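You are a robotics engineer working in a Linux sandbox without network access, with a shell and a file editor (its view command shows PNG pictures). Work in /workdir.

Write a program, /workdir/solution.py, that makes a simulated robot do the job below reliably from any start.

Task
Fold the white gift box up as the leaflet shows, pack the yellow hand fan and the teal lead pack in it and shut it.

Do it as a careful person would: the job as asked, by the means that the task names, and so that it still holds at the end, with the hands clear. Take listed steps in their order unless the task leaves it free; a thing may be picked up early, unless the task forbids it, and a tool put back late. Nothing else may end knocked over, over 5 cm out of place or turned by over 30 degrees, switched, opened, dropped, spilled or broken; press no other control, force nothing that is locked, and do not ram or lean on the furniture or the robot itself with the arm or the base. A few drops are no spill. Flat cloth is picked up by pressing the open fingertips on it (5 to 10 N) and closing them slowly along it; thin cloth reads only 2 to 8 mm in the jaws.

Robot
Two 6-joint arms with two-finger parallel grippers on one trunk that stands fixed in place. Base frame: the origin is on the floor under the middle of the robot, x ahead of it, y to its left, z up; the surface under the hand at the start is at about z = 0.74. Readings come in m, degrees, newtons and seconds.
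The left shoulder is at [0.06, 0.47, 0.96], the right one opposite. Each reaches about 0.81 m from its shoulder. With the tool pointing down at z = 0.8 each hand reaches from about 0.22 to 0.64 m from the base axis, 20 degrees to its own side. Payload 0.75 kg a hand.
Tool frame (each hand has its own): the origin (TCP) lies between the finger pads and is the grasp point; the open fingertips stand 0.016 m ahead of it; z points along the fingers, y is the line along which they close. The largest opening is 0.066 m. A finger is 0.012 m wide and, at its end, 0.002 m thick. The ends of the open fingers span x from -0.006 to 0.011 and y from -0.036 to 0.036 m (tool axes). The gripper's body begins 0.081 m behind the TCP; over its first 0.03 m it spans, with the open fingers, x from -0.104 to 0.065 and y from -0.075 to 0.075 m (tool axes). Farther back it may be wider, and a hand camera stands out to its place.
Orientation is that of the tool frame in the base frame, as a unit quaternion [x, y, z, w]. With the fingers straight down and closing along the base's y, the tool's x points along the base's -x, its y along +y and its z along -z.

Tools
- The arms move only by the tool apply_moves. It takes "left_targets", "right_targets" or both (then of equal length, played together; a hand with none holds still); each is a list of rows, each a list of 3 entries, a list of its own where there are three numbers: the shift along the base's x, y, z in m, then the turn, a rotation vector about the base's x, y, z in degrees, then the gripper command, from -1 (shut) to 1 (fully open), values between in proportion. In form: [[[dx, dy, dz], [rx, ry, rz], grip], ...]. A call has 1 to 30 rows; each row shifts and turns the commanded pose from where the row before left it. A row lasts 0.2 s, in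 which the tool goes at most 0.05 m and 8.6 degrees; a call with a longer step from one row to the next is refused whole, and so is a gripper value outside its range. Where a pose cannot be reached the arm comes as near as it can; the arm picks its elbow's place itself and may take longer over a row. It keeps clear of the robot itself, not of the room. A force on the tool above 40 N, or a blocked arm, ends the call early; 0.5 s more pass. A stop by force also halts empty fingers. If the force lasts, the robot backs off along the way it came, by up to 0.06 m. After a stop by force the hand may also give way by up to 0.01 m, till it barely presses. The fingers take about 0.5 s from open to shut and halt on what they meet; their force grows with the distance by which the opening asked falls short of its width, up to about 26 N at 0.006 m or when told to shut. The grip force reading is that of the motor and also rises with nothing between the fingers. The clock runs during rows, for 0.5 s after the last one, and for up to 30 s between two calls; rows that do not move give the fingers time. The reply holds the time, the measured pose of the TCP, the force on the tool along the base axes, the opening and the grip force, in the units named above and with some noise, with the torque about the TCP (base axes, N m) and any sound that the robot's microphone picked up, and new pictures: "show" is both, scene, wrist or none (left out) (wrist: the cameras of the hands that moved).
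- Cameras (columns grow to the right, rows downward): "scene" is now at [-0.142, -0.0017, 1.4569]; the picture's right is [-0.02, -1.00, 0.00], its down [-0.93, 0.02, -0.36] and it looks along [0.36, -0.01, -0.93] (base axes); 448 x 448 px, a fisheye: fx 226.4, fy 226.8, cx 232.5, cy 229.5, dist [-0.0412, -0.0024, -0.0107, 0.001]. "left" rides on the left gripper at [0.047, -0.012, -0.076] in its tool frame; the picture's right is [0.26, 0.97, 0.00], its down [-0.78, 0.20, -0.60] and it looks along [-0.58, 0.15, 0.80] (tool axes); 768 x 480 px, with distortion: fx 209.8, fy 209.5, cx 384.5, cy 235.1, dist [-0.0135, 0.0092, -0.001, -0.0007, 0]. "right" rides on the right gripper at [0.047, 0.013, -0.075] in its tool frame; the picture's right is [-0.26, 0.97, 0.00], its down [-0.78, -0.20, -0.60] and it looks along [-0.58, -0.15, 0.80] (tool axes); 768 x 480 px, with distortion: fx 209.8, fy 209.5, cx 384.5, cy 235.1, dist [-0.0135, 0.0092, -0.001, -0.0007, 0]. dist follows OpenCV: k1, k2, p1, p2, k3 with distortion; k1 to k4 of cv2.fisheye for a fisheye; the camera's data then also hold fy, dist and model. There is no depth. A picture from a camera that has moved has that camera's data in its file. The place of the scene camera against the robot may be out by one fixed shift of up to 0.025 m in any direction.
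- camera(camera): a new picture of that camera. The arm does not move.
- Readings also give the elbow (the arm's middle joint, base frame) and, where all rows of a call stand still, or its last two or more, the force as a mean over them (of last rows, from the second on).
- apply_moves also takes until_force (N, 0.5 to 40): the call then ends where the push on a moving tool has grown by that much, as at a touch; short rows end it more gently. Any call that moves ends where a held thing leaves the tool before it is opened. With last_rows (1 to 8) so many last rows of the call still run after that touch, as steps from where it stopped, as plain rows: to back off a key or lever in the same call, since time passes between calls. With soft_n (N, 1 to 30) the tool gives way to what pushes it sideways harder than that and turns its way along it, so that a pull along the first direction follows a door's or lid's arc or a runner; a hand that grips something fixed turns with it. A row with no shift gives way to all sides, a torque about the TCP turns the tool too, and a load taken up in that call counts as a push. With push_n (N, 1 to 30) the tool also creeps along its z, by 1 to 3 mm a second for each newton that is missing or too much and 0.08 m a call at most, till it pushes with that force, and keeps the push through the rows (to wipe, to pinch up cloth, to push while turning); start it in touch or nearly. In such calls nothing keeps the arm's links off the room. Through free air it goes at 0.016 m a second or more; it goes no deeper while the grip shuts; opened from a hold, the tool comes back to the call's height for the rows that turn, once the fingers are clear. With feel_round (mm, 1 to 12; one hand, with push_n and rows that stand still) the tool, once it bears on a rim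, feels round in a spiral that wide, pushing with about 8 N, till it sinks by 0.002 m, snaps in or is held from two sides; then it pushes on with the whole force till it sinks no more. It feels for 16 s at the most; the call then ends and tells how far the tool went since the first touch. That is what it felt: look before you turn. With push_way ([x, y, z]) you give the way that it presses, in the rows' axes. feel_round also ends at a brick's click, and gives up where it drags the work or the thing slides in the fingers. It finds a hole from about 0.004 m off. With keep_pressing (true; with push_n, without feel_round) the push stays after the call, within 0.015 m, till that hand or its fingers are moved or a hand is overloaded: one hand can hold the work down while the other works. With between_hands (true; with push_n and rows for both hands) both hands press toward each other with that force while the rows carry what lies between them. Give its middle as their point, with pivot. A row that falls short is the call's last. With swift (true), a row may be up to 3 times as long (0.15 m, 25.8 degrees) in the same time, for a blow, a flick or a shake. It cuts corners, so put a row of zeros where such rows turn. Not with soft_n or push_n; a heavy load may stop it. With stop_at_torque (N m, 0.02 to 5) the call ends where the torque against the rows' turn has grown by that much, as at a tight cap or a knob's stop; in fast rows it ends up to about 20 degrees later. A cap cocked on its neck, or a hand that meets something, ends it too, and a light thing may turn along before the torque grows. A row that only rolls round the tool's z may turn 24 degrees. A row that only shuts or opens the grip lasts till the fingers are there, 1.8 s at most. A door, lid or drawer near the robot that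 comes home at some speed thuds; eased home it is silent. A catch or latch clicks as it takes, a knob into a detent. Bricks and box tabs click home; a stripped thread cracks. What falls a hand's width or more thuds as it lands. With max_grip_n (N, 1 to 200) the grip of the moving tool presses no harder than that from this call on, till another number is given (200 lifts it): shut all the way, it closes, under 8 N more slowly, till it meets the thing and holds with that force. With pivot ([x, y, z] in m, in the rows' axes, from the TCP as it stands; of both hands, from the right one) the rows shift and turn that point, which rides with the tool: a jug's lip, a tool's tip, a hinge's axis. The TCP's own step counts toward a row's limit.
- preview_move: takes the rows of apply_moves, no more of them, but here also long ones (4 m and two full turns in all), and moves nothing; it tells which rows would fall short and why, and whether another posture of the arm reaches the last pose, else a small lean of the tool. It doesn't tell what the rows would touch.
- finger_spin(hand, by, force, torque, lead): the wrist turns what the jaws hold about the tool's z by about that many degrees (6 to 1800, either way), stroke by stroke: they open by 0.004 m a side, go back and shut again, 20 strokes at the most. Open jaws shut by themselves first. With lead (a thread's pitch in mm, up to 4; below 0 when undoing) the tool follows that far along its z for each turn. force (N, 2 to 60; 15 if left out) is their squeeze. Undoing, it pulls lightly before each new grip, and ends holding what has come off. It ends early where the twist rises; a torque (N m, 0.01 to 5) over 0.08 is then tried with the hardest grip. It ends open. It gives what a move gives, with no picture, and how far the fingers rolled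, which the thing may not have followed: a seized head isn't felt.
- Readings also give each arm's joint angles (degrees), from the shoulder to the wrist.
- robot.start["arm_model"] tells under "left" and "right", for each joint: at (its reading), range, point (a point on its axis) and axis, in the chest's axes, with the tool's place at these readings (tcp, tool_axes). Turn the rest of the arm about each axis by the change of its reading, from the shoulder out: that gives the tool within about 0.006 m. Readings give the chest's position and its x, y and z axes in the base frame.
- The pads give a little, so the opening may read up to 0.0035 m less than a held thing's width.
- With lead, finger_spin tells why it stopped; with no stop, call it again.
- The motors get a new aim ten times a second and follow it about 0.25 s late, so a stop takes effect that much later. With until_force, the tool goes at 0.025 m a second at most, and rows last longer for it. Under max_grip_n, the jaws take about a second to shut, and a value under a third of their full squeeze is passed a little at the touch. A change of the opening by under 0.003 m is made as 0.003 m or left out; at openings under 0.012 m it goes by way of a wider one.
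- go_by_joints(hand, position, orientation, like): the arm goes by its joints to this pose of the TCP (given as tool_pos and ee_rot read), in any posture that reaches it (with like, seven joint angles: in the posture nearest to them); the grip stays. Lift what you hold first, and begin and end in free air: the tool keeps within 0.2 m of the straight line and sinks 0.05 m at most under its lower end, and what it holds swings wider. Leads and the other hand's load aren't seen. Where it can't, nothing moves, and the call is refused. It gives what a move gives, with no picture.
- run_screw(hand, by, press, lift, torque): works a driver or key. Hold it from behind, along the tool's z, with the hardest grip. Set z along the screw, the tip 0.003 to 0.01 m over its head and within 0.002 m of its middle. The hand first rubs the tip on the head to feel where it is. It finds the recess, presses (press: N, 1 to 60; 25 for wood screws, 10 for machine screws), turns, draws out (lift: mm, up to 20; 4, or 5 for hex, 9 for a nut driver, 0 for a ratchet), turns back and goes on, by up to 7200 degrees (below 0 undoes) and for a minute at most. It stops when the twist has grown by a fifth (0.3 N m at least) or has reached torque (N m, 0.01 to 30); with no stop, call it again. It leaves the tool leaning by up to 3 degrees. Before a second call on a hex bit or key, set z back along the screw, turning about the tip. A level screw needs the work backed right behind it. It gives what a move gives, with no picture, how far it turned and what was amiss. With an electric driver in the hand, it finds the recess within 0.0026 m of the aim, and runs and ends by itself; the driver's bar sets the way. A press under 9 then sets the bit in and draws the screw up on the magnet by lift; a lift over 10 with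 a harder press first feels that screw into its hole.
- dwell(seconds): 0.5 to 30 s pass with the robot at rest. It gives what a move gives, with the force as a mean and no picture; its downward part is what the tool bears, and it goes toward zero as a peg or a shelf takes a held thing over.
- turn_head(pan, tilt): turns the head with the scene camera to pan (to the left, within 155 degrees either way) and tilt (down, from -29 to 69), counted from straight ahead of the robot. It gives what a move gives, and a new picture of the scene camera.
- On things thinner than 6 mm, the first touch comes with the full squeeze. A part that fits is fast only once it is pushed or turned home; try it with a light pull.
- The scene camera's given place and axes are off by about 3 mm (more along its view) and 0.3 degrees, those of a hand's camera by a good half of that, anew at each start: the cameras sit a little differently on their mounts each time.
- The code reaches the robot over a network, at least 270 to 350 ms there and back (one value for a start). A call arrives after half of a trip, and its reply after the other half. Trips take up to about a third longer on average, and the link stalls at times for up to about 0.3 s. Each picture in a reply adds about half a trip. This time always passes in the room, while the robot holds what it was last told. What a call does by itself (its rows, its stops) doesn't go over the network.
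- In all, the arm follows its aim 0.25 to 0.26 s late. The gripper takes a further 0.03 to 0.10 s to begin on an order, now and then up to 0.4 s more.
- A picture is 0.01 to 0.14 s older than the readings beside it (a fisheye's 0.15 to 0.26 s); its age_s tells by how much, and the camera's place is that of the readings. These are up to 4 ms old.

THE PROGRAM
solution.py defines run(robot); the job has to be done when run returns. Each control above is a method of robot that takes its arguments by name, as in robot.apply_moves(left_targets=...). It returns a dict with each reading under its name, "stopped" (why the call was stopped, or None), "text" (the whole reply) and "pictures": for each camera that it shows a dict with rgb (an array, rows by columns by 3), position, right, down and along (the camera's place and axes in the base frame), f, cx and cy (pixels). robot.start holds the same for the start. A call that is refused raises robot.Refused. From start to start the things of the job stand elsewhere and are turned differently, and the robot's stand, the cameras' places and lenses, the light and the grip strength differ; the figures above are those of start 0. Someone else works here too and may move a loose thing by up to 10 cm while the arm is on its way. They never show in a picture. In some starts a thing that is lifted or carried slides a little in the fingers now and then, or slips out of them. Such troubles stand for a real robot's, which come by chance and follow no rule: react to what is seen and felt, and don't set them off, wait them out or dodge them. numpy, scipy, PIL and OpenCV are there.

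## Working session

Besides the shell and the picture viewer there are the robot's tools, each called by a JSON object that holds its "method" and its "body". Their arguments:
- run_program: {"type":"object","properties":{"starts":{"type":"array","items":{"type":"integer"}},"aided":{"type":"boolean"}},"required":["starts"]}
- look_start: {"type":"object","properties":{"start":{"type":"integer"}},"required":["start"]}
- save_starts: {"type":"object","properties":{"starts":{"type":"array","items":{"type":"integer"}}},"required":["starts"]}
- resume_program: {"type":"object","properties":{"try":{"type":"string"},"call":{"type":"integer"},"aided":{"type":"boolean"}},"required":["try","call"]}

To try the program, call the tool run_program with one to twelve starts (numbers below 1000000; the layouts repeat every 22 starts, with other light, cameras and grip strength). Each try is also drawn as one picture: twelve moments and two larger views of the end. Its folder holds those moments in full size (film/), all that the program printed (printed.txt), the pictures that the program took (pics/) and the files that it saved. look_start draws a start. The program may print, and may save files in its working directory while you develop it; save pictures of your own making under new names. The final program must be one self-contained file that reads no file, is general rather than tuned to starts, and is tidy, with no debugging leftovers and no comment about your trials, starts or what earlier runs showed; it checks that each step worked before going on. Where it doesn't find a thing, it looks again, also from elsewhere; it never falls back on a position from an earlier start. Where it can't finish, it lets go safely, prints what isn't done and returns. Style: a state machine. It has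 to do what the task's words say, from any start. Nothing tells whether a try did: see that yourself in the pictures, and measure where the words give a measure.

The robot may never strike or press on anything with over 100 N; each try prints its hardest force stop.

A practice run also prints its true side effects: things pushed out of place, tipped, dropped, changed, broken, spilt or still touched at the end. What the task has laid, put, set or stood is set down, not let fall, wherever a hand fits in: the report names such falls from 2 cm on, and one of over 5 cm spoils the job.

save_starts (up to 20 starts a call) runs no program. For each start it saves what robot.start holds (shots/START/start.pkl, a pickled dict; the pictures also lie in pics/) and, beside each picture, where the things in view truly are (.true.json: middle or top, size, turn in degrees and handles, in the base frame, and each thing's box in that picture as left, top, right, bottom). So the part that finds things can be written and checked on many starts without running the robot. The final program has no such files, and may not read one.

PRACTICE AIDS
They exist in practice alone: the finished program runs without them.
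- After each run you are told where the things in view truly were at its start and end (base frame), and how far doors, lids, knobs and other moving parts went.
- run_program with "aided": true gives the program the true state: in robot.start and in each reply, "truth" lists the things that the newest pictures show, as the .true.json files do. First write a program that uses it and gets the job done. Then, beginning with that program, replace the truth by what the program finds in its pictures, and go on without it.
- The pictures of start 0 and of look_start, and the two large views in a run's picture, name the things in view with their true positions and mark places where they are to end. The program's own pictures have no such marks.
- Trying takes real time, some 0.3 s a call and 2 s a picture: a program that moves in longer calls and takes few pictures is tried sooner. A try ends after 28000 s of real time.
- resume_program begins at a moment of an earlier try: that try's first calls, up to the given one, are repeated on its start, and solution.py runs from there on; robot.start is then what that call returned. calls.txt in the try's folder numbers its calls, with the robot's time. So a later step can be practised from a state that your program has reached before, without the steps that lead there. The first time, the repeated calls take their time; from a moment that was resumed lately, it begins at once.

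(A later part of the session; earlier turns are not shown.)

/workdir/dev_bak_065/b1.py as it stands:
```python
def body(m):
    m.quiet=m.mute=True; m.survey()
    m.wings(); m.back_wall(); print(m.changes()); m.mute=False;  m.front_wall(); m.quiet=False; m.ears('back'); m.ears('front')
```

View /workdir/v.png

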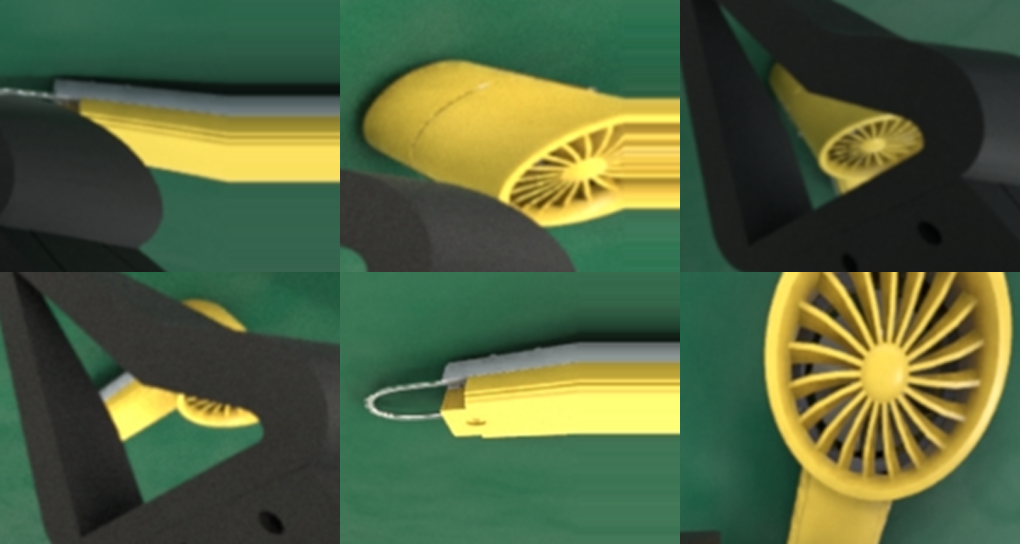

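```bash
cd /workdir && ls && ls dev && wc -l dev/p*_*.py dev/st.py dev/dbg.py dev/b1.py && cat mr && cat dev/b1.py
```

```text
__pycache__
all_left.png
all_scene.png
dev
dev_bak_065
geo.py
mk
mr
pics
runs
shots
solution.py
start0
tab.py
v.png
aim.py
an1.py
an10.py
an11.py
an12.py
an2.py
an3.py
an4.py
an5.py
an6.py
an7.py
an8.py
an9.py
b1.py
b2.py
b3.py
b4.py
b5.py
b6.py
b7.py
b8.py
dall
dbg.py
drift.py
dry.py
e1.py
e2.py
e3.py
e4.py
e5.py
e6.py
ft.py
kin.py
lg.py
mot0.py
mot1.py
ov.py
p1_arm.py
p2_box.py
p3_see.py
p3t_things.py
p4_move.py
p5_hands.py
p6_job.py
p7_pack.py
p8_lid.py
roof.py
scoops.py
sec
sheet.py
st.py
state.py
t1.py
t2.py
t3.py
t4.py
t5.py
t6.py
tr.py
viewer.py
vis.py
x0.py
x1.py
x2.py
x3.py
x4.py
x5.py
  121 dev/p1_arm.py
  118 dev/p2_box.py
  237 dev/p3_see.py
  102 dev/p3t_things.py
  180 dev/p4_move.py
  123 dev/p5_hands.py
  268 dev/p6_job.py
  139 dev/p7_pack.py
  119 dev/p8_lid.py
    1 dev/st.py
   73 dev/dbg.py
    5 dev/b1.py
 1486 total
#!/bin/bash
# mr BODY [RUN CALL] : build with the debug harness, optionally from a saved moment
cd /workdir/dev; ST=""
if [ -n "$2" ]; then python3 state.py $2 $3; ST=st.py; fi
../mk p[1-9]*_*.py $ST dbg.py $1.py
def body(m):
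    S=m.stage
    S('survey'); S('clear_table'); S('wings'); S('back_wall'); S('front_wall'); S('ears','back'); S('ears','front'); S('squeeze_front_ears')
    S('side','left',True); S('side','right',False); S('pack',LEAD_PACK); S('pack',HAND_FAN); S('fold_wings'); S('swing_lid'); S('tuck_flap')
    m.call('dwell',seconds=5); m.look(HANDS+('scene',))
```

```bash
cd /workdir && cat dev/p1_arm.py dev/p2_box.py
```

```text
"""Fold the white gift box, pack the hand fan and the lead pack in it, and shut it."""
import re
from functools import partial

import cv2
import numpy as np
from scipy.spatial.transform import Rotation

# ---------------------------------------------------------------- geometry and kinematics
# Lengths are in mm and angles in degrees throughout; only the robot's own calls use metres.

HANDS = ('left', 'right')
SIDE = {'left': 1, 'right': -1}
OTHER = {'left': 'right', 'right': 'left'}
TABLE = 740.0
UP = np.array([0.0, 0.0, 1.0])
TIP = np.array([2.5, 0.0, 16.0])            # middle of the shut fingertips in the tool frame
UPPER_ARM = np.array([59.55, 0.0, 300.0])
FOREARM, WRIST = 300.0, 199.8
SPIN_LIMIT = 172


def sin(a):
    return np.sin(np.radians(a))


def cos(a):
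    return np.cos(np.radians(a))


def atan2(y, x):
    return np.degrees(np.arctan2(y, x))


def wrap(a):
    return (a + 180) % 360 - 180


def unit(v):
    v = np.asarray(v, float)
    return v / (np.linalg.norm(v, axis=-1, keepdims=True) + 1e-12)


def rot_x(a):
    return np.array([[1, 0, 0], [0, cos(a), -sin(a)], [0, sin(a), cos(a)]])


def rot_y(a):
    return np.array([[cos(a), 0, sin(a)], [0, 1, 0], [-sin(a), 0, cos(a)]])


def rot_z(a):
    return np.array([[cos(a), -sin(a), 0], [sin(a), cos(a), 0], [0, 0, 1]])


def to_matrix(v):
    return Rotation.from_rotvec(v, degrees=True).as_matrix()


def to_vector(R):
    return Rotation.from_matrix(R).as_rotvec(degrees=True)


def tool_axes(along, closing):
    """Tool orientation with the fingers along one direction and closing as near as can be along another."""
    z = unit(along)
    y = unit(closing - z * np.dot(closing, z))
    return np.array([np.cross(y, z), y, z]).T


def shoulder(hand):
    return np.array([60.0, 470.0 * SIDE[hand], 960.0])


def chain(hand, q):
    """Elbow, wrist, tool orientation and the six joint axes."""
    s = SIDE[hand]
    waist = rot_z(-s * q[0])
    upper = waist @ rot_y(q[1])
    fore = upper @ rot_y(q[2])
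    rolled = fore @ rot_z(-s * q[3])
    R = rolled @ rot_y(q[4]) @ rot_z(-s * q[5])
    elbow = shoulder(hand) + upper @ UPPER_ARM
    axes = [-s * UP, waist[:, 1], waist[:, 1], -s * fore[:, 2], rolled[:, 1], -s * R[:, 2]]
    return elbow, elbow + fore[:, 2] * FOREARM, R, axes


def forward(hand, q):
    _, wrist, R, _ = chain(hand, q)
    return wrist + R[:, 2] * WRIST, R


def inverse(hand, p, R, near=None):
    """Joint angles for a TCP pose, with the wrist bent as at `near` or else down; None if it is out of reach."""
    s = SIDE[hand]
    w = p - R[:, 2] * WRIST - shoulder(hand)
    upper, offset = np.linalg.norm(UPPER_ARM), atan2(UPPER_ARM[0], UPPER_ARM[2])
    c = (w @ w - upper ** 2 - FOREARM ** 2) / (2 * upper * FOREARM)
    if abs(c) > 1:
        return None
    bend, waist = np.degrees(np.arccos(c)), atan2(w[1], w[0])
    lift = atan2(np.hypot(w[0], w[1]), w[2]) - atan2(FOREARM * sin(bend), upper + FOREARM * c) - offset
    M = (rot_z(waist) @ rot_y(lift + bend + offset)).T @ R
    pitch = np.degrees(np.arccos(np.clip(M[2, 2], -1, 1)))
    roll, spin = -s * atan2(M[1, 2], M[0, 2]), -s * atan2(M[2, 1], -M[2, 0])
    arm = [-s * waist, lift, bend + offset]
    postures = [np.array(arm + [roll, pitch, spin]), np.array(arm + [wrap(roll + 180), -pitch, wrap(spin + 180)])]
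    return postures[0] if near is None else min(postures, key=lambda q: np.abs(wrap(q - near)).sum())


def motor_aim(hand, q, lean):
    """The aim under which the soft joints come to rest at q; lean (-1 to 1) is the way each one last turned."""
    elbow, wrist, R, axes = chain(hand, q)
    origins = [shoulder(hand)] * 2 + [elbow] + [wrist] * 3
    weights = (((origins[0] + elbow) / 2, 7.8, 2), ((elbow + wrist) / 2, 7.8, 3), (wrist + R[:, 2] * 80, 8.8, 6))
    load = np.array([sum(axes[j] @ np.cross(at - origins[j], -UP) * n for at, n, upto in weights if j < upto)
                     for j in range(6)]) / 1000
    friction = np.array([0.11, 0.15 + 0.14 * abs(load[1]), 0.33, 0.13, 0.23, 0.18])
    return q + friction * lean - load * [0, 0.19, 0.13, 0.6, 0.3, 0]


# ---------------------------------------------------------------- the box
# Box frame: origin under the middle of the floor, x toward the lid, y to the left.

CARD = 1.5
HALF_W, HALF_L, HEIGHT = 53.5, 118.2, 75.0


def _panels():
    """name -> (parent, point on the hinge, way the flat panel runs from the hinge, outline)."""
    def both(half):
        return half + [(x, -y) for x, y in half[::-1]]

    ear = [(126.5, 116), (124.5, 139), (112.5, 164), (58, 164), (55.3, 160), (55.3, 116)]
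    wing = [(229, 110), (204, 175.5), (175, 175.5), (158, 165), (146, 152), (136, 137), (131, 123), (129.5, 110)]
    panels = {
        'floor': (None, (0, 0), (0, 0), both([(-53.5, 118.2), (53.5, 118.2)])),
        'front': ('floor', (-53.5, 0), (-1, 0), both([(-128.5, 116), (-53.5, 116)])),
        'back': ('floor', (53.5, 0), (1, 0), both([(53.5, 116), (128.5, 116)])),
        'lid': ('back', (128.5, 0), (1, 0), both([(128.5, 110), (233, 110)])),
        'flap': ('lid', (233, 0), (1, 0), both([(233, 106.5), (281, 106.5), (296, 100), (302.5, 85)])),
    }
    for hand, s in SIDE.items():
        for name, parent, y, outline in (
                ('front ear', 'front', 116, [(-x, y) for x, y in ear]),
                ('back ear', 'back', 116, ear),
                ('wing', 'lid', 110, wing),
                ('outer', 'floor', 118.2, [(-54, 118.2), (-54, 193.3), (54, 193.3), (54, 118.2)]),
                ('top', hand + ' outer', 193.3, [(-51.5, 193.3), (-51.5, 198), (51.5, 198), (51.5, 193.3)]),
                ('inner', hand + ' top', 198, [(-51, 198), (-48.5, 271.5), (48.5, 271.5), (51, 198)])):
            panels[hand + ' ' + name] = (parent, (0, s * y), (0, s), [(x, s * y) for x, y in outline])
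    return {name: (parent, np.array([*hinge, 0.0]), np.array([*out, 0.0]), np.array(outline, float))
            for name, (parent, hinge, out, outline) in panels.items()}


PANELS = _panels()
NAMES = list(PANELS)
FOLDS = NAMES[1:]


def _edge_samples():
    """Points along the panels' edges: panel number, place, outward direction and whether it is a cut edge."""
    rows = []
    for i, (parent, hinge, out, outline) in enumerate(PANELS.values()):
        children = [p for p in PANELS.values() if p[0] == NAMES[i]]
        for a, b in zip(outline, np.roll(outline, -1, axis=0)):
            length = np.linalg.norm(b - a)
            normal = unit([b[1] - a[1], a[0] - b[0]])
            normal *= np.sign(normal @ (a - outline.mean(0)))
            if length < 10:
                continue
            for t in np.arange(3, length - 2, 5) / length:
                at = a + t * (b - a)
                crease = any(abs((at - h[:2]) @ o[:2]) < 0.5 and o.any() for _, h, o, _ in children + [PANELS[NAMES[i]]])
                notch = at[0] < -128 and abs(at[1]) < 12
                tab = abs(at[1]) > 271 and 17 < abs(at[0]) < 39
                if not notch and not tab:
                    rows.append((i, *at, *normal, not crease))
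    rows = np.array(rows)
    flat = np.zeros((len(rows), 1))
    return rows[:, 0].astype(int), np.c_[rows[:, 1:3], flat], np.c_[rows[:, 3:5], flat], rows[:, 5] > 0


EDGE_PANEL, EDGE_AT, EDGE_OUT, EDGE_CUT = _edge_samples()


def lineage(name):
    return [name] + lineage(PANELS[name][0]) if name else []


CARRIES = np.array([[fold in lineage(name) for fold in FOLDS] for name in NAMES])


class Box:
    """Where the box lies (x, y, yaw) and how far each crease is folded."""

    def __init__(self, place, folds=None):
        self.place = np.array(place, float)
        self.folds = dict(folds or dict.fromkeys(FOLDS, 0.0))

    def copy(self):
        return Box(self.place, self.folds)

    @property
    def axes(self):
        return rot_z(self.place[2])

    def point(self, x, y, z):
        return self.axes @ [x, y, z] + [self.place[0], self.place[1], TABLE]

    def local(self, p):
        return (p - self.point(0, 0, 0)) @ self.axes

    def frames(self):
        """name -> (R, t) that takes a point of the flat blank's middle plane to the room."""
        frames = {'floor': (self.axes, self.point(0, 0, CARD / 2))}
        for name in FOLDS:
            parent, hinge, out, _ = PANELS[name]
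            R, t = frames[parent]
            turn = (rot_y(-out[0] * self.folds[name]) if out[0] else rot_x(out[1] * self.folds[name]))
            frames[name] = (R @ turn, t + R @ (hinge - turn @ hinge))
        return frames


def first_hit(frames, origin, through):
    """How far each ray from origin goes till it meets card, as a share of the way to its point `through`."""
    nearest = np.full(len(through), np.inf)
    for name, (R, t) in frames.items():
        start, way = (origin - t) @ R, (through - origin) @ R
        share = -start[2] / np.where(np.abs(way[:, 2]) < 1e-9, 1e-9, way[:, 2])
        at = start[:2] + share[:, None] * way[:, :2]
        outline = PANELS[name][3]
        side = np.roll(outline, -1, axis=0) - outline
        cross = side[:, 0] * (at[:, 1:] - outline[:, 1]) - side[:, 1] * (at[:, :1] - outline[:, 0])
        inside = ((cross >= 0).all(1) | (cross <= 0).all(1)) & (share > 0)
        nearest = np.where(inside, np.minimum(nearest, share), nearest)
    return nearest
```

```bash
cd /workdir && cat dev/p3_see.py dev/p3t_things.py
```

```text
# ---------------------------------------------------------------- seeing

def is_mat(c):
    return (c[..., 1] > 1.3 * c[..., 0] + 3) & (c[..., 1] > 1.02 * c[..., 2]) & (c[..., 0] < 95)


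def is_card(c, white):
    return (c[..., 0] > 0.78 * c[..., 1]) & (c[..., 2] > 0.68 * c[..., 1]) & (c[..., 1] > 0.36 * white)


class View:
    """One picture, with the camera's pose as it was read and as it is reckoned to be."""

    def __init__(self, name, reply):
        picture = reply['pictures'][name]
        self.name, self.lens = name, picture
        self.rgb = cv2.GaussianBlur(np.asarray(picture['rgb'], np.float32), (0, 0), 0.7)
        u, _, v = np.linalg.svd(np.array([picture['right'], picture['down'], picture['along']]).T)
        self.read = (np.array(picture['position']) * 1000, u @ v)
        self.at, self.axes = self.read
        self.joints = joint_readings(reply, name) if name in HANDS else None
        self.slack = np.zeros(6)
        self.white = 170.0

    def corrected(self, error):
        """The camera's pose, given the errors of the joints' zeros and of its mount."""
        at, axes = self.read
        if self.joints is None:
            return at + error[:3], to_matrix(error[3:]) @ axes
        p0, R0 = forward(self.name, self.joints)
        p, R = forward(self.name, self.joints + error[:6])
        return p + R @ ((at - p0) @ R0 + error[6:9]), R @ to_matrix(error[9:]) @ R0.T @ axes

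    def locate(self, error):
        at, axes = self.corrected(error)
        self.at, self.axes = at + self.slack[:3], to_matrix(self.slack[3:]) @ axes

    def pixels(self, points):
        return self.through_lens((np.asarray(points) - self.at) @ self.axes)

    def through_lens(self, q):
        d = self.lens['dist']
        if self.lens['model'] == 'fisheye':
            r = np.hypot(q[..., 0], q[..., 1]) + 1e-9
            angle = np.arctan2(r, q[..., 2])
            k = angle * np.polyval([d[3], d[2], d[1], d[0], 1], angle ** 2) / r
            x, y = q[..., 0] * k, q[..., 1] * k
        else:
            depth = np.maximum(q[..., 2], 0.01)
            a, b = q[..., 0] / depth, q[..., 1] / depth
            r2 = np.minimum(a * a + b * b, 9)
            k = np.polyval([d[4], d[1], d[0], 1], r2)
            x = a * k + 2 * d[2] * a * b + d[3] * (r2 + 2 * a * a)
            y = b * k + d[2] * (r2 + 2 * b * b) + 2 * d[3] * a * b
        return np.stack([self.lens['cx'] + self.lens['f'] * x, self.lens['cy'] + self.lens['fy'] * y], -1)

    def colours(self, pixels):
        pixels = np.clip(pixels, -50, 2000).astype(np.float32)
        return cv2.remap(self.rgb, pixels[..., 0], pixels[..., 1], cv2.INTER_LINEAR)

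    def from_above(self, xs, ys, height):
        x, y = np.meshgrid(xs, ys, indexing='ij')
        return self.colours(self.pixels(np.stack([x, y, np.full_like(x, TABLE + height)], -1)))


def joint_readings(reply, hand):
    return np.array(reply[hand + '_joint angles'])[[0, 1, 3, 4, 5, 6]]


def find_blank(view):
    """Rough place of the flat blank in a picture of the scene camera, or None."""
    step, reach = 4.0, 85
    xs, ys = np.arange(-200, 1000, step), np.arange(-700, 700, step)
    top = view.from_above(xs, ys, CARD)
    mat = is_mat(top)
    card = is_card(top, 170) & (cv2.blur(mat.astype(np.float32), (61, 61)) > 0.03)
    evidence = card.astype(np.float32) - mat
    best = (0.45, None)
    for yaw in range(-180, 180, 3):
        shape = np.zeros((2 * reach + 1, 2 * reach + 1), np.uint8)
        for *_, outline in PANELS.values():
            cv2.fillPoly(shape, [np.round((outline @ rot_z(yaw)[:2, :2].T)[:, ::-1] / step + reach).astype(np.int32)], 1)
        pattern = 2.0 * shape - cv2.dilate(shape, np.ones((13, 13)))
        score = cv2.matchTemplate(evidence, pattern.astype(np.float32), cv2.TM_CCORR) / np.abs(pattern).sum()
        i, j = np.unravel_index(score.argmax(), score.shape)
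        if score[i, j] > best[0]:
            best = (score[i, j], Box([xs[i + reach], ys[j + reach], yaw]))
    return best[1]


def fingertip_pixels(views):
    """The near corners of the two open fingertips, from several pictures of one hand's camera."""
    view = views[0]
    lightest = np.max([v.rgb[..., 1] for v in views], axis=0)
    found = []
    for s in (1, -1):
        guess = np.round(fingertip_guess(view, s, np.zeros(12))).astype(int)
        patch = lightest[guess[1] - 16:guess[1] + 17, guess[0] - 16:guess[0] + 17]
        patch = cv2.resize(patch, None, fx=4, fy=4, interpolation=cv2.INTER_LINEAR)
        dark, light = np.percentile(patch, (4, 70))
        v, u = np.nonzero(patch < (dark + light) / 2)
        outward = (-0.7 * s, -0.7) if s * SIDE[view.name] < 0 else (-0.25 * s, -0.97)
        k = np.argmax(u * outward[0] + v * outward[1])
        clear = light > 2.2 * dark and 4 < u[k] < 128 and 4 < v[k] < 128
        found.append(guess - 16 + (np.array([u[k], v[k]]) + 0.5) / 4 - 0.5 if clear else None)
    return found


def fingertip_guess(view, s, error):
    p, R = forward(view.name, view.joints + error[:6])
    at, axes = view.corrected(error)
    return view.through_lens((p + R @ [8.5, 33.0 * s, 16.0] - at) @ axes)


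def model_edges(view, frames):
    """The edge samples in view: their numbers, places, pixels, pixel normals, and whether card lies behind."""
    R = np.array([frames[name][0] for name in NAMES])[EDGE_PANEL]
    at = np.einsum('nij,nj->ni', R, EDGE_AT) + np.array([frames[name][1] for name in NAMES])[EDGE_PANEL]
    out, face = np.einsum('nij,nj->ni', R, EDGE_OUT), R[:, :, 2]
    facing = (face * unit(view.at - at)).sum(1)
    at = at + face * np.sign(facing)[:, None] * CARD / 2
    pixel = view.pixels(at)
    along = unit(view.pixels(at + np.cross(face, out)) - pixel)
    normal = view.pixels(at + out) - pixel
    normal = unit(normal - along * (normal * along).sum(1)[:, None])
    height, width = view.rgb.shape[:2]
    distance = np.linalg.norm(at - view.at, axis=1)
    seen = ((np.abs(facing) > 0.12) & ((at - view.at) @ view.axes[:, 2] > 0.3 * distance)
            & (pixel > 4).all(1) & (pixel < [width - 5, height - 5]).all(1))
    k = np.nonzero(seen)[0]
    aside = unit(out[k] - unit(at[k] - view.at) * (out[k] * unit(at[k] - view.at)).sum(1)[:, None]) * 3
    hidden = first_hit(frames, view.at, at[k]) < 1 - 8 / distance[k]
    behind = first_hit(frames, view.at, at[k] + aside) < np.inf
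    k, behind = k[~hidden], behind[~hidden]
    return k, at[k], pixel[k], normal[k], behind


def match_edges(view, frames, reach):
    """For each edge sample, where the picture shows the edge: number, place, normal and miss in pixels."""
    k, at, pixel, normal, behind = model_edges(view, frames)
    k, at, pixel, normal = k[~behind], at[~behind], pixel[~behind], normal[~behind]
    if not len(k):
        return k, at, normal, np.zeros(0)
    steps = np.arange(-reach - 4, reach + 4.1, 0.5)
    profile = view.colours(pixel[:, None] + steps[:, None] * normal[:, None])
    drop = profile[:, 6:-10, 0] - profile[:, 10:-6, 0]
    drop *= is_card(profile[:, :-16], view.white) & is_mat(profile[:, 16:])
    rows, best = np.arange(len(k)), drop.argmax(1)
    good = (drop[rows, best] > 15) & (best > 0) & (best < drop.shape[1] - 1)
    best = np.clip(best, 1, drop.shape[1] - 2)
    a, b, c = drop[rows, best - 1], drop[rows, best], drop[rows, best + 1]
    miss = steps[8:-8][best] + 0.25 * (a - c) / np.minimum(a - 2 * b + c, -1e-6) * ((a > 0) & (c > 0))
    return k[good], at[good], normal[good], miss[good]


class Sight:
    """Fits the box model to pictures, and learns on the way how far the arms and cameras are out."""

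    PRIOR = {'left': [1.5, 1.5, 1.5, 3, 3, 3, 2, 2, 2, 0.25, 0.25, 0.25], 'scene': [15, 15, 15, 0.3, 0.3, 0.3]}
    PRIOR['right'] = PRIOR['left']
    SLACK = np.array([0.7, 0.7, 0.7, 0.12, 0.12, 0.12])

    def __init__(self):
        self.error = {name: np.zeros(len(prior)) for name, prior in self.PRIOR.items()}
        self.fingertips = {}

    def _camera_slope(self, view):
        """How the camera's pose changes with each error."""
        error = self.error[view.name]
        at, axes = view.corrected(error)
        moved = [view.corrected(error + 0.01 * e) for e in np.eye(len(error))]
        return np.array([np.r_[a - at, to_vector(R @ axes.T)] for a, R in moved]).T / 0.01

    def _fingertip_rows(self, hand):
        view, found = self.fingertips[hand]
        error = self.error[hand]
        for s, pixel in zip((1, -1), found):
            if pixel is not None:
                guess = fingertip_guess(view, s, error)
                yield np.array([fingertip_guess(view, s, error + 0.01 * e) - guess for e in np.eye(12)]).T / 0.01, pixel - guess

    def fit(self, views, box, reaches, place_doubt=(30, 30, 10), fold_doubt=None, learn=False):
        """Moves box onto the pictures. Gives the edge points that agree, per panel."""
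        start, fold_doubt = box.copy(), fold_doubt or {}
        names = list(self.PRIOR) if learn else []
        doubt = [place_doubt, [fold_doubt.get(name, 0.01) for name in FOLDS]]
        doubt += [self.PRIOR[name] for name in names] + [self.SLACK] * len(views)
        ends = np.cumsum([len(d) for d in doubt])
        span = [slice(end - len(d), end) for end, d in zip(ends, doubt)]
        weight = 1 / np.concatenate(doubt) ** 2
        for reach in reaches:
            off = [box.place - start.place, [box.folds[name] - start.folds[name] for name in FOLDS]]
            off = np.concatenate(off + [self.error[name] for name in names] + [v.slack for v in views])
            frames, slopes, misses, panels = box.frames(), [], [], []
            for view, own in zip(views, span[-len(views):]):
                view.locate(self.error[view.name])
                k, at, normal, miss = match_edges(view, frames, reach)
                pixel = view.pixels(at)
                shift = np.stack([((view.pixels(at + 0.1 * e) - pixel) * normal).sum(1) / 0.1 for e in np.eye(3)], 1)

                def turn(centre):
                    return np.radians(np.cross(at - centre, shift))

                slope = np.zeros((len(k), len(off)))
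                slope[:, :3] = np.c_[shift[:, :2], turn(box.point(0, 0, 0))[:, 2]]
                for j, name in enumerate(FOLDS):
                    R, t = frames[name]
                    axis = R @ np.cross(PANELS[name][2], UP)
                    slope[:, 3 + j] = turn(R @ PANELS[name][1] + t) @ axis * CARRIES[EDGE_PANEL[k], j]
                slope[:, own] = -np.c_[shift, turn(view.at)]
                if learn:
                    slope[:, span[2 + names.index(view.name)]] = slope[:, own] @ self._camera_slope(view)
                slopes.append(slope), misses.append(miss), panels.append(EDGE_PANEL[k])
            slope, miss, panels = np.vstack(slopes), np.concatenate(misses), np.concatenate(panels)
            fixed, pull = np.diag(weight), -weight * off
            for hand in self.fingertips if learn else ():
                block = span[2 + names.index(hand)]
                for rows, gap in self._fingertip_rows(hand):
                    fixed[block, block] += rows.T @ rows / 0.7 ** 2
                    pull[block] += rows.T @ gap / 0.7 ** 2
            step = np.zeros(len(off))
            for scale in np.geomspace(reach, max(reach / 8, 0.6), 6):
                trust = 1 / (1 + ((miss - slope @ step) / scale) ** 2) ** 2
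                step = np.linalg.solve(fixed + (slope.T * trust) @ slope, pull + slope.T @ (trust * miss))
            box.place += step[:3]
            for name, change in zip(FOLDS, step[span[1]]):
                box.folds[name] += change
            for name, block in zip(names, span[2:]):
                self.error[name] = self.error[name] + step[block]
            for view, own in zip(views, span[-len(views):]):
                view.slack = view.slack + step[own]
        for view in views:
            view.locate(self.error[view.name])
        agree = panels[np.abs(miss - slope @ step) < 1.2]
        return {name: int((agree == i).sum()) for i, name in enumerate(NAMES)}


# ---------------------------------------------------------------- the things to pack
# A thing's frame: origin on the table under its middle, x along it (the fan's toward the end of its handle).

def is_yellow(c):
    """Colours here are relative to the mat's."""
    return (c[..., 0] > 1.7 * c[..., 1]) & (c[..., 2] < 0.88 * c[..., 1]) & (c[..., 1] > 0.55)


def is_teal(c):
    red, blue = c[..., 0] / (c[..., 1] + 0.01) - 1, c[..., 2] / (c[..., 1] + 0.01) - 1
    return (blue > 0.14) & (blue < 0.45) & (blue > 0.5 * red) & (red > 0.05) & (c[..., 1] > 0.9)


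def block(*ends):
    """Corners of a block from its ends, each as x, half width, bottom and top."""
    return np.array([(x, y, z) for x, half, *heights in ends for y in (-half, half) for z in heights], float)


def drum(centre, tilt, *rings):
    """Points round a drum from its rings, each as height along the axis and radius."""
    a = np.arange(0, 360, 20)
    return np.vstack([np.c_[r * cos(a), r * sin(a), np.full(len(a), h)] for h, r in rings]) @ rot_y(tilt).T + centre


class Thing:
    """Colour, convex parts, and how it is gripped and where it lies in the box (x, y, yaw)."""

    def __init__(self, name, colour, parts, grip, width, tilt, yaws, bed, clear):
        self.name, self.colour, self.parts = name, colour, parts
        self.grip, self.width, self.tilt, self.yaws, self.bed, self.clear = np.array(grip, float), width, tilt, yaws, bed, clear

    def solids(self, place):
        return [part @ rot_z(place[2]).T + [place[0], place[1], TABLE] for part in self.parts]


LEAD_PACK = Thing('lead pack', is_teal, [block((-45, 12, 0, 22), (45, 12, 0, 22))],
                  grip=(0, 0, 7), width=23, tilt=15, yaws=(0, 180), bed=(4, 54, -90), clear=320)
HAND_FAN = Thing('hand fan', is_yellow, [drum((-58.6, 0, 33.5), 13, (-27.5, 27), (27.5, 30)), block((-32, 16, 12, 42), (78, 16, 0, 25))],
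                 grip=(-4, 0, 14), width=33, tilt=10, yaws=(0,), bed=(-4, 0, 90), clear=400)
THINGS = (LEAD_PACK, HAND_FAN)
TABLE_XS, TABLE_YS = np.arange(170, 680, 3.0), np.arange(-660, 660, 3.0)


def evidence_for(thing, view):
    """For each pixel: 1 where it has the thing's colour, -1 where it is mat, else 0."""
    top = view.from_above(TABLE_XS, TABLE_YS, 0)
    mat = top[is_mat(top)]
    if len(mat) < 100:
        return np.zeros(view.rgb.shape[:2], np.float32)
    coloured = thing.colour(view.rgb / np.median(mat, axis=0))
    return np.where(coloured, 1, -1.0 * is_mat(view.rgb)).astype(np.float32)


def outline_score(thing, place, view, evidence):
    """The evidence within the thing's outline at that place, and the outline's area, in pixels."""
    hulls = [view.pixels(solid) for solid in thing.solids(place)]
    corner = np.floor(np.vstack(hulls).min(0)) - 1
    size = np.clip(np.ceil(np.vstack(hulls).max(0)) + 2 - corner, 1, 600).astype(int)
    zoom = int(np.clip(240 // size.max(), 1, 6))
    mask = np.zeros(size[::-1] * zoom, np.uint8)
    for hull in hulls:
        points = np.clip(((hull - corner + 0.5) * zoom - 0.5) * 16, -20000, 20000).astype(np.int32)
        cv2.fillConvexPoly(mask, cv2.convexHull(points), 1, shift=4)
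    mask = cv2.resize(mask.astype(np.float32), tuple(size), interpolation=cv2.INTER_AREA)
    window = cv2.warpAffine(evidence, np.c_[np.eye(2), -corner], tuple(size), flags=cv2.INTER_NEAREST)
    return float((mask * window).sum()), float(mask.sum())


def find_thing(thing, view, near=None):
    """Place (x, y, yaw) of a thing in a picture, or None; with near, it is sought within 150 mm of that place."""
    evidence = evidence_for(thing, view)
    x, y = np.meshgrid(TABLE_XS, TABLE_YS, indexing='ij')
    pixels = view.pixels(np.stack([x, y, np.full_like(x, TABLE + 20)], -1))
    blob = cv2.remap(evidence, *np.moveaxis(np.clip(pixels, -50, 2000).astype(np.float32), -1, 0), cv2.INTER_NEAREST) > 0
    if near is not None:
        blob &= np.hypot(x - near[0], y - near[1]) < 240
    _, labels = cv2.connectedComponents(cv2.dilate(blob.astype(np.uint8), np.ones((5, 5))))
    sizes = np.bincount(labels[blob], minlength=1)
    if sizes.max() < 40:
        return None
    points = np.c_[x[blob], y[blob]][labels[blob] == sizes.argmax()]

    def score(place):
        return outline_score(thing, place, view, evidence)[0]

    starts = sorted((np.array([*points.mean(0), yaw]) for yaw in range(0, 360 // len(thing.yaws), 20)), key=score)
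    fits = []
    for place in starts[-5:]:
        best = score(place)
        for size in (12, 6, 3, 1.5, 0.7):
            for _ in range(10):
                steps = np.vstack([rot_z(place[2]).T * [1, 1, 0.8], [[-sin(place[2]), cos(place[2]), turn] for turn in (1, -1)]]) * size
                tries = [place + step for step in np.vstack([steps, -steps])]
                scores = list(map(score, tries))
                if max(scores) <= best:
                    break
                best, place = max(scores), tries[int(np.argmax(scores))]
        fits.append((best, place))
    best, place = max(fits, key=lambda fit: fit[0])
    return place if best > 0.3 * outline_score(thing, place, view, evidence)[1] else None
```

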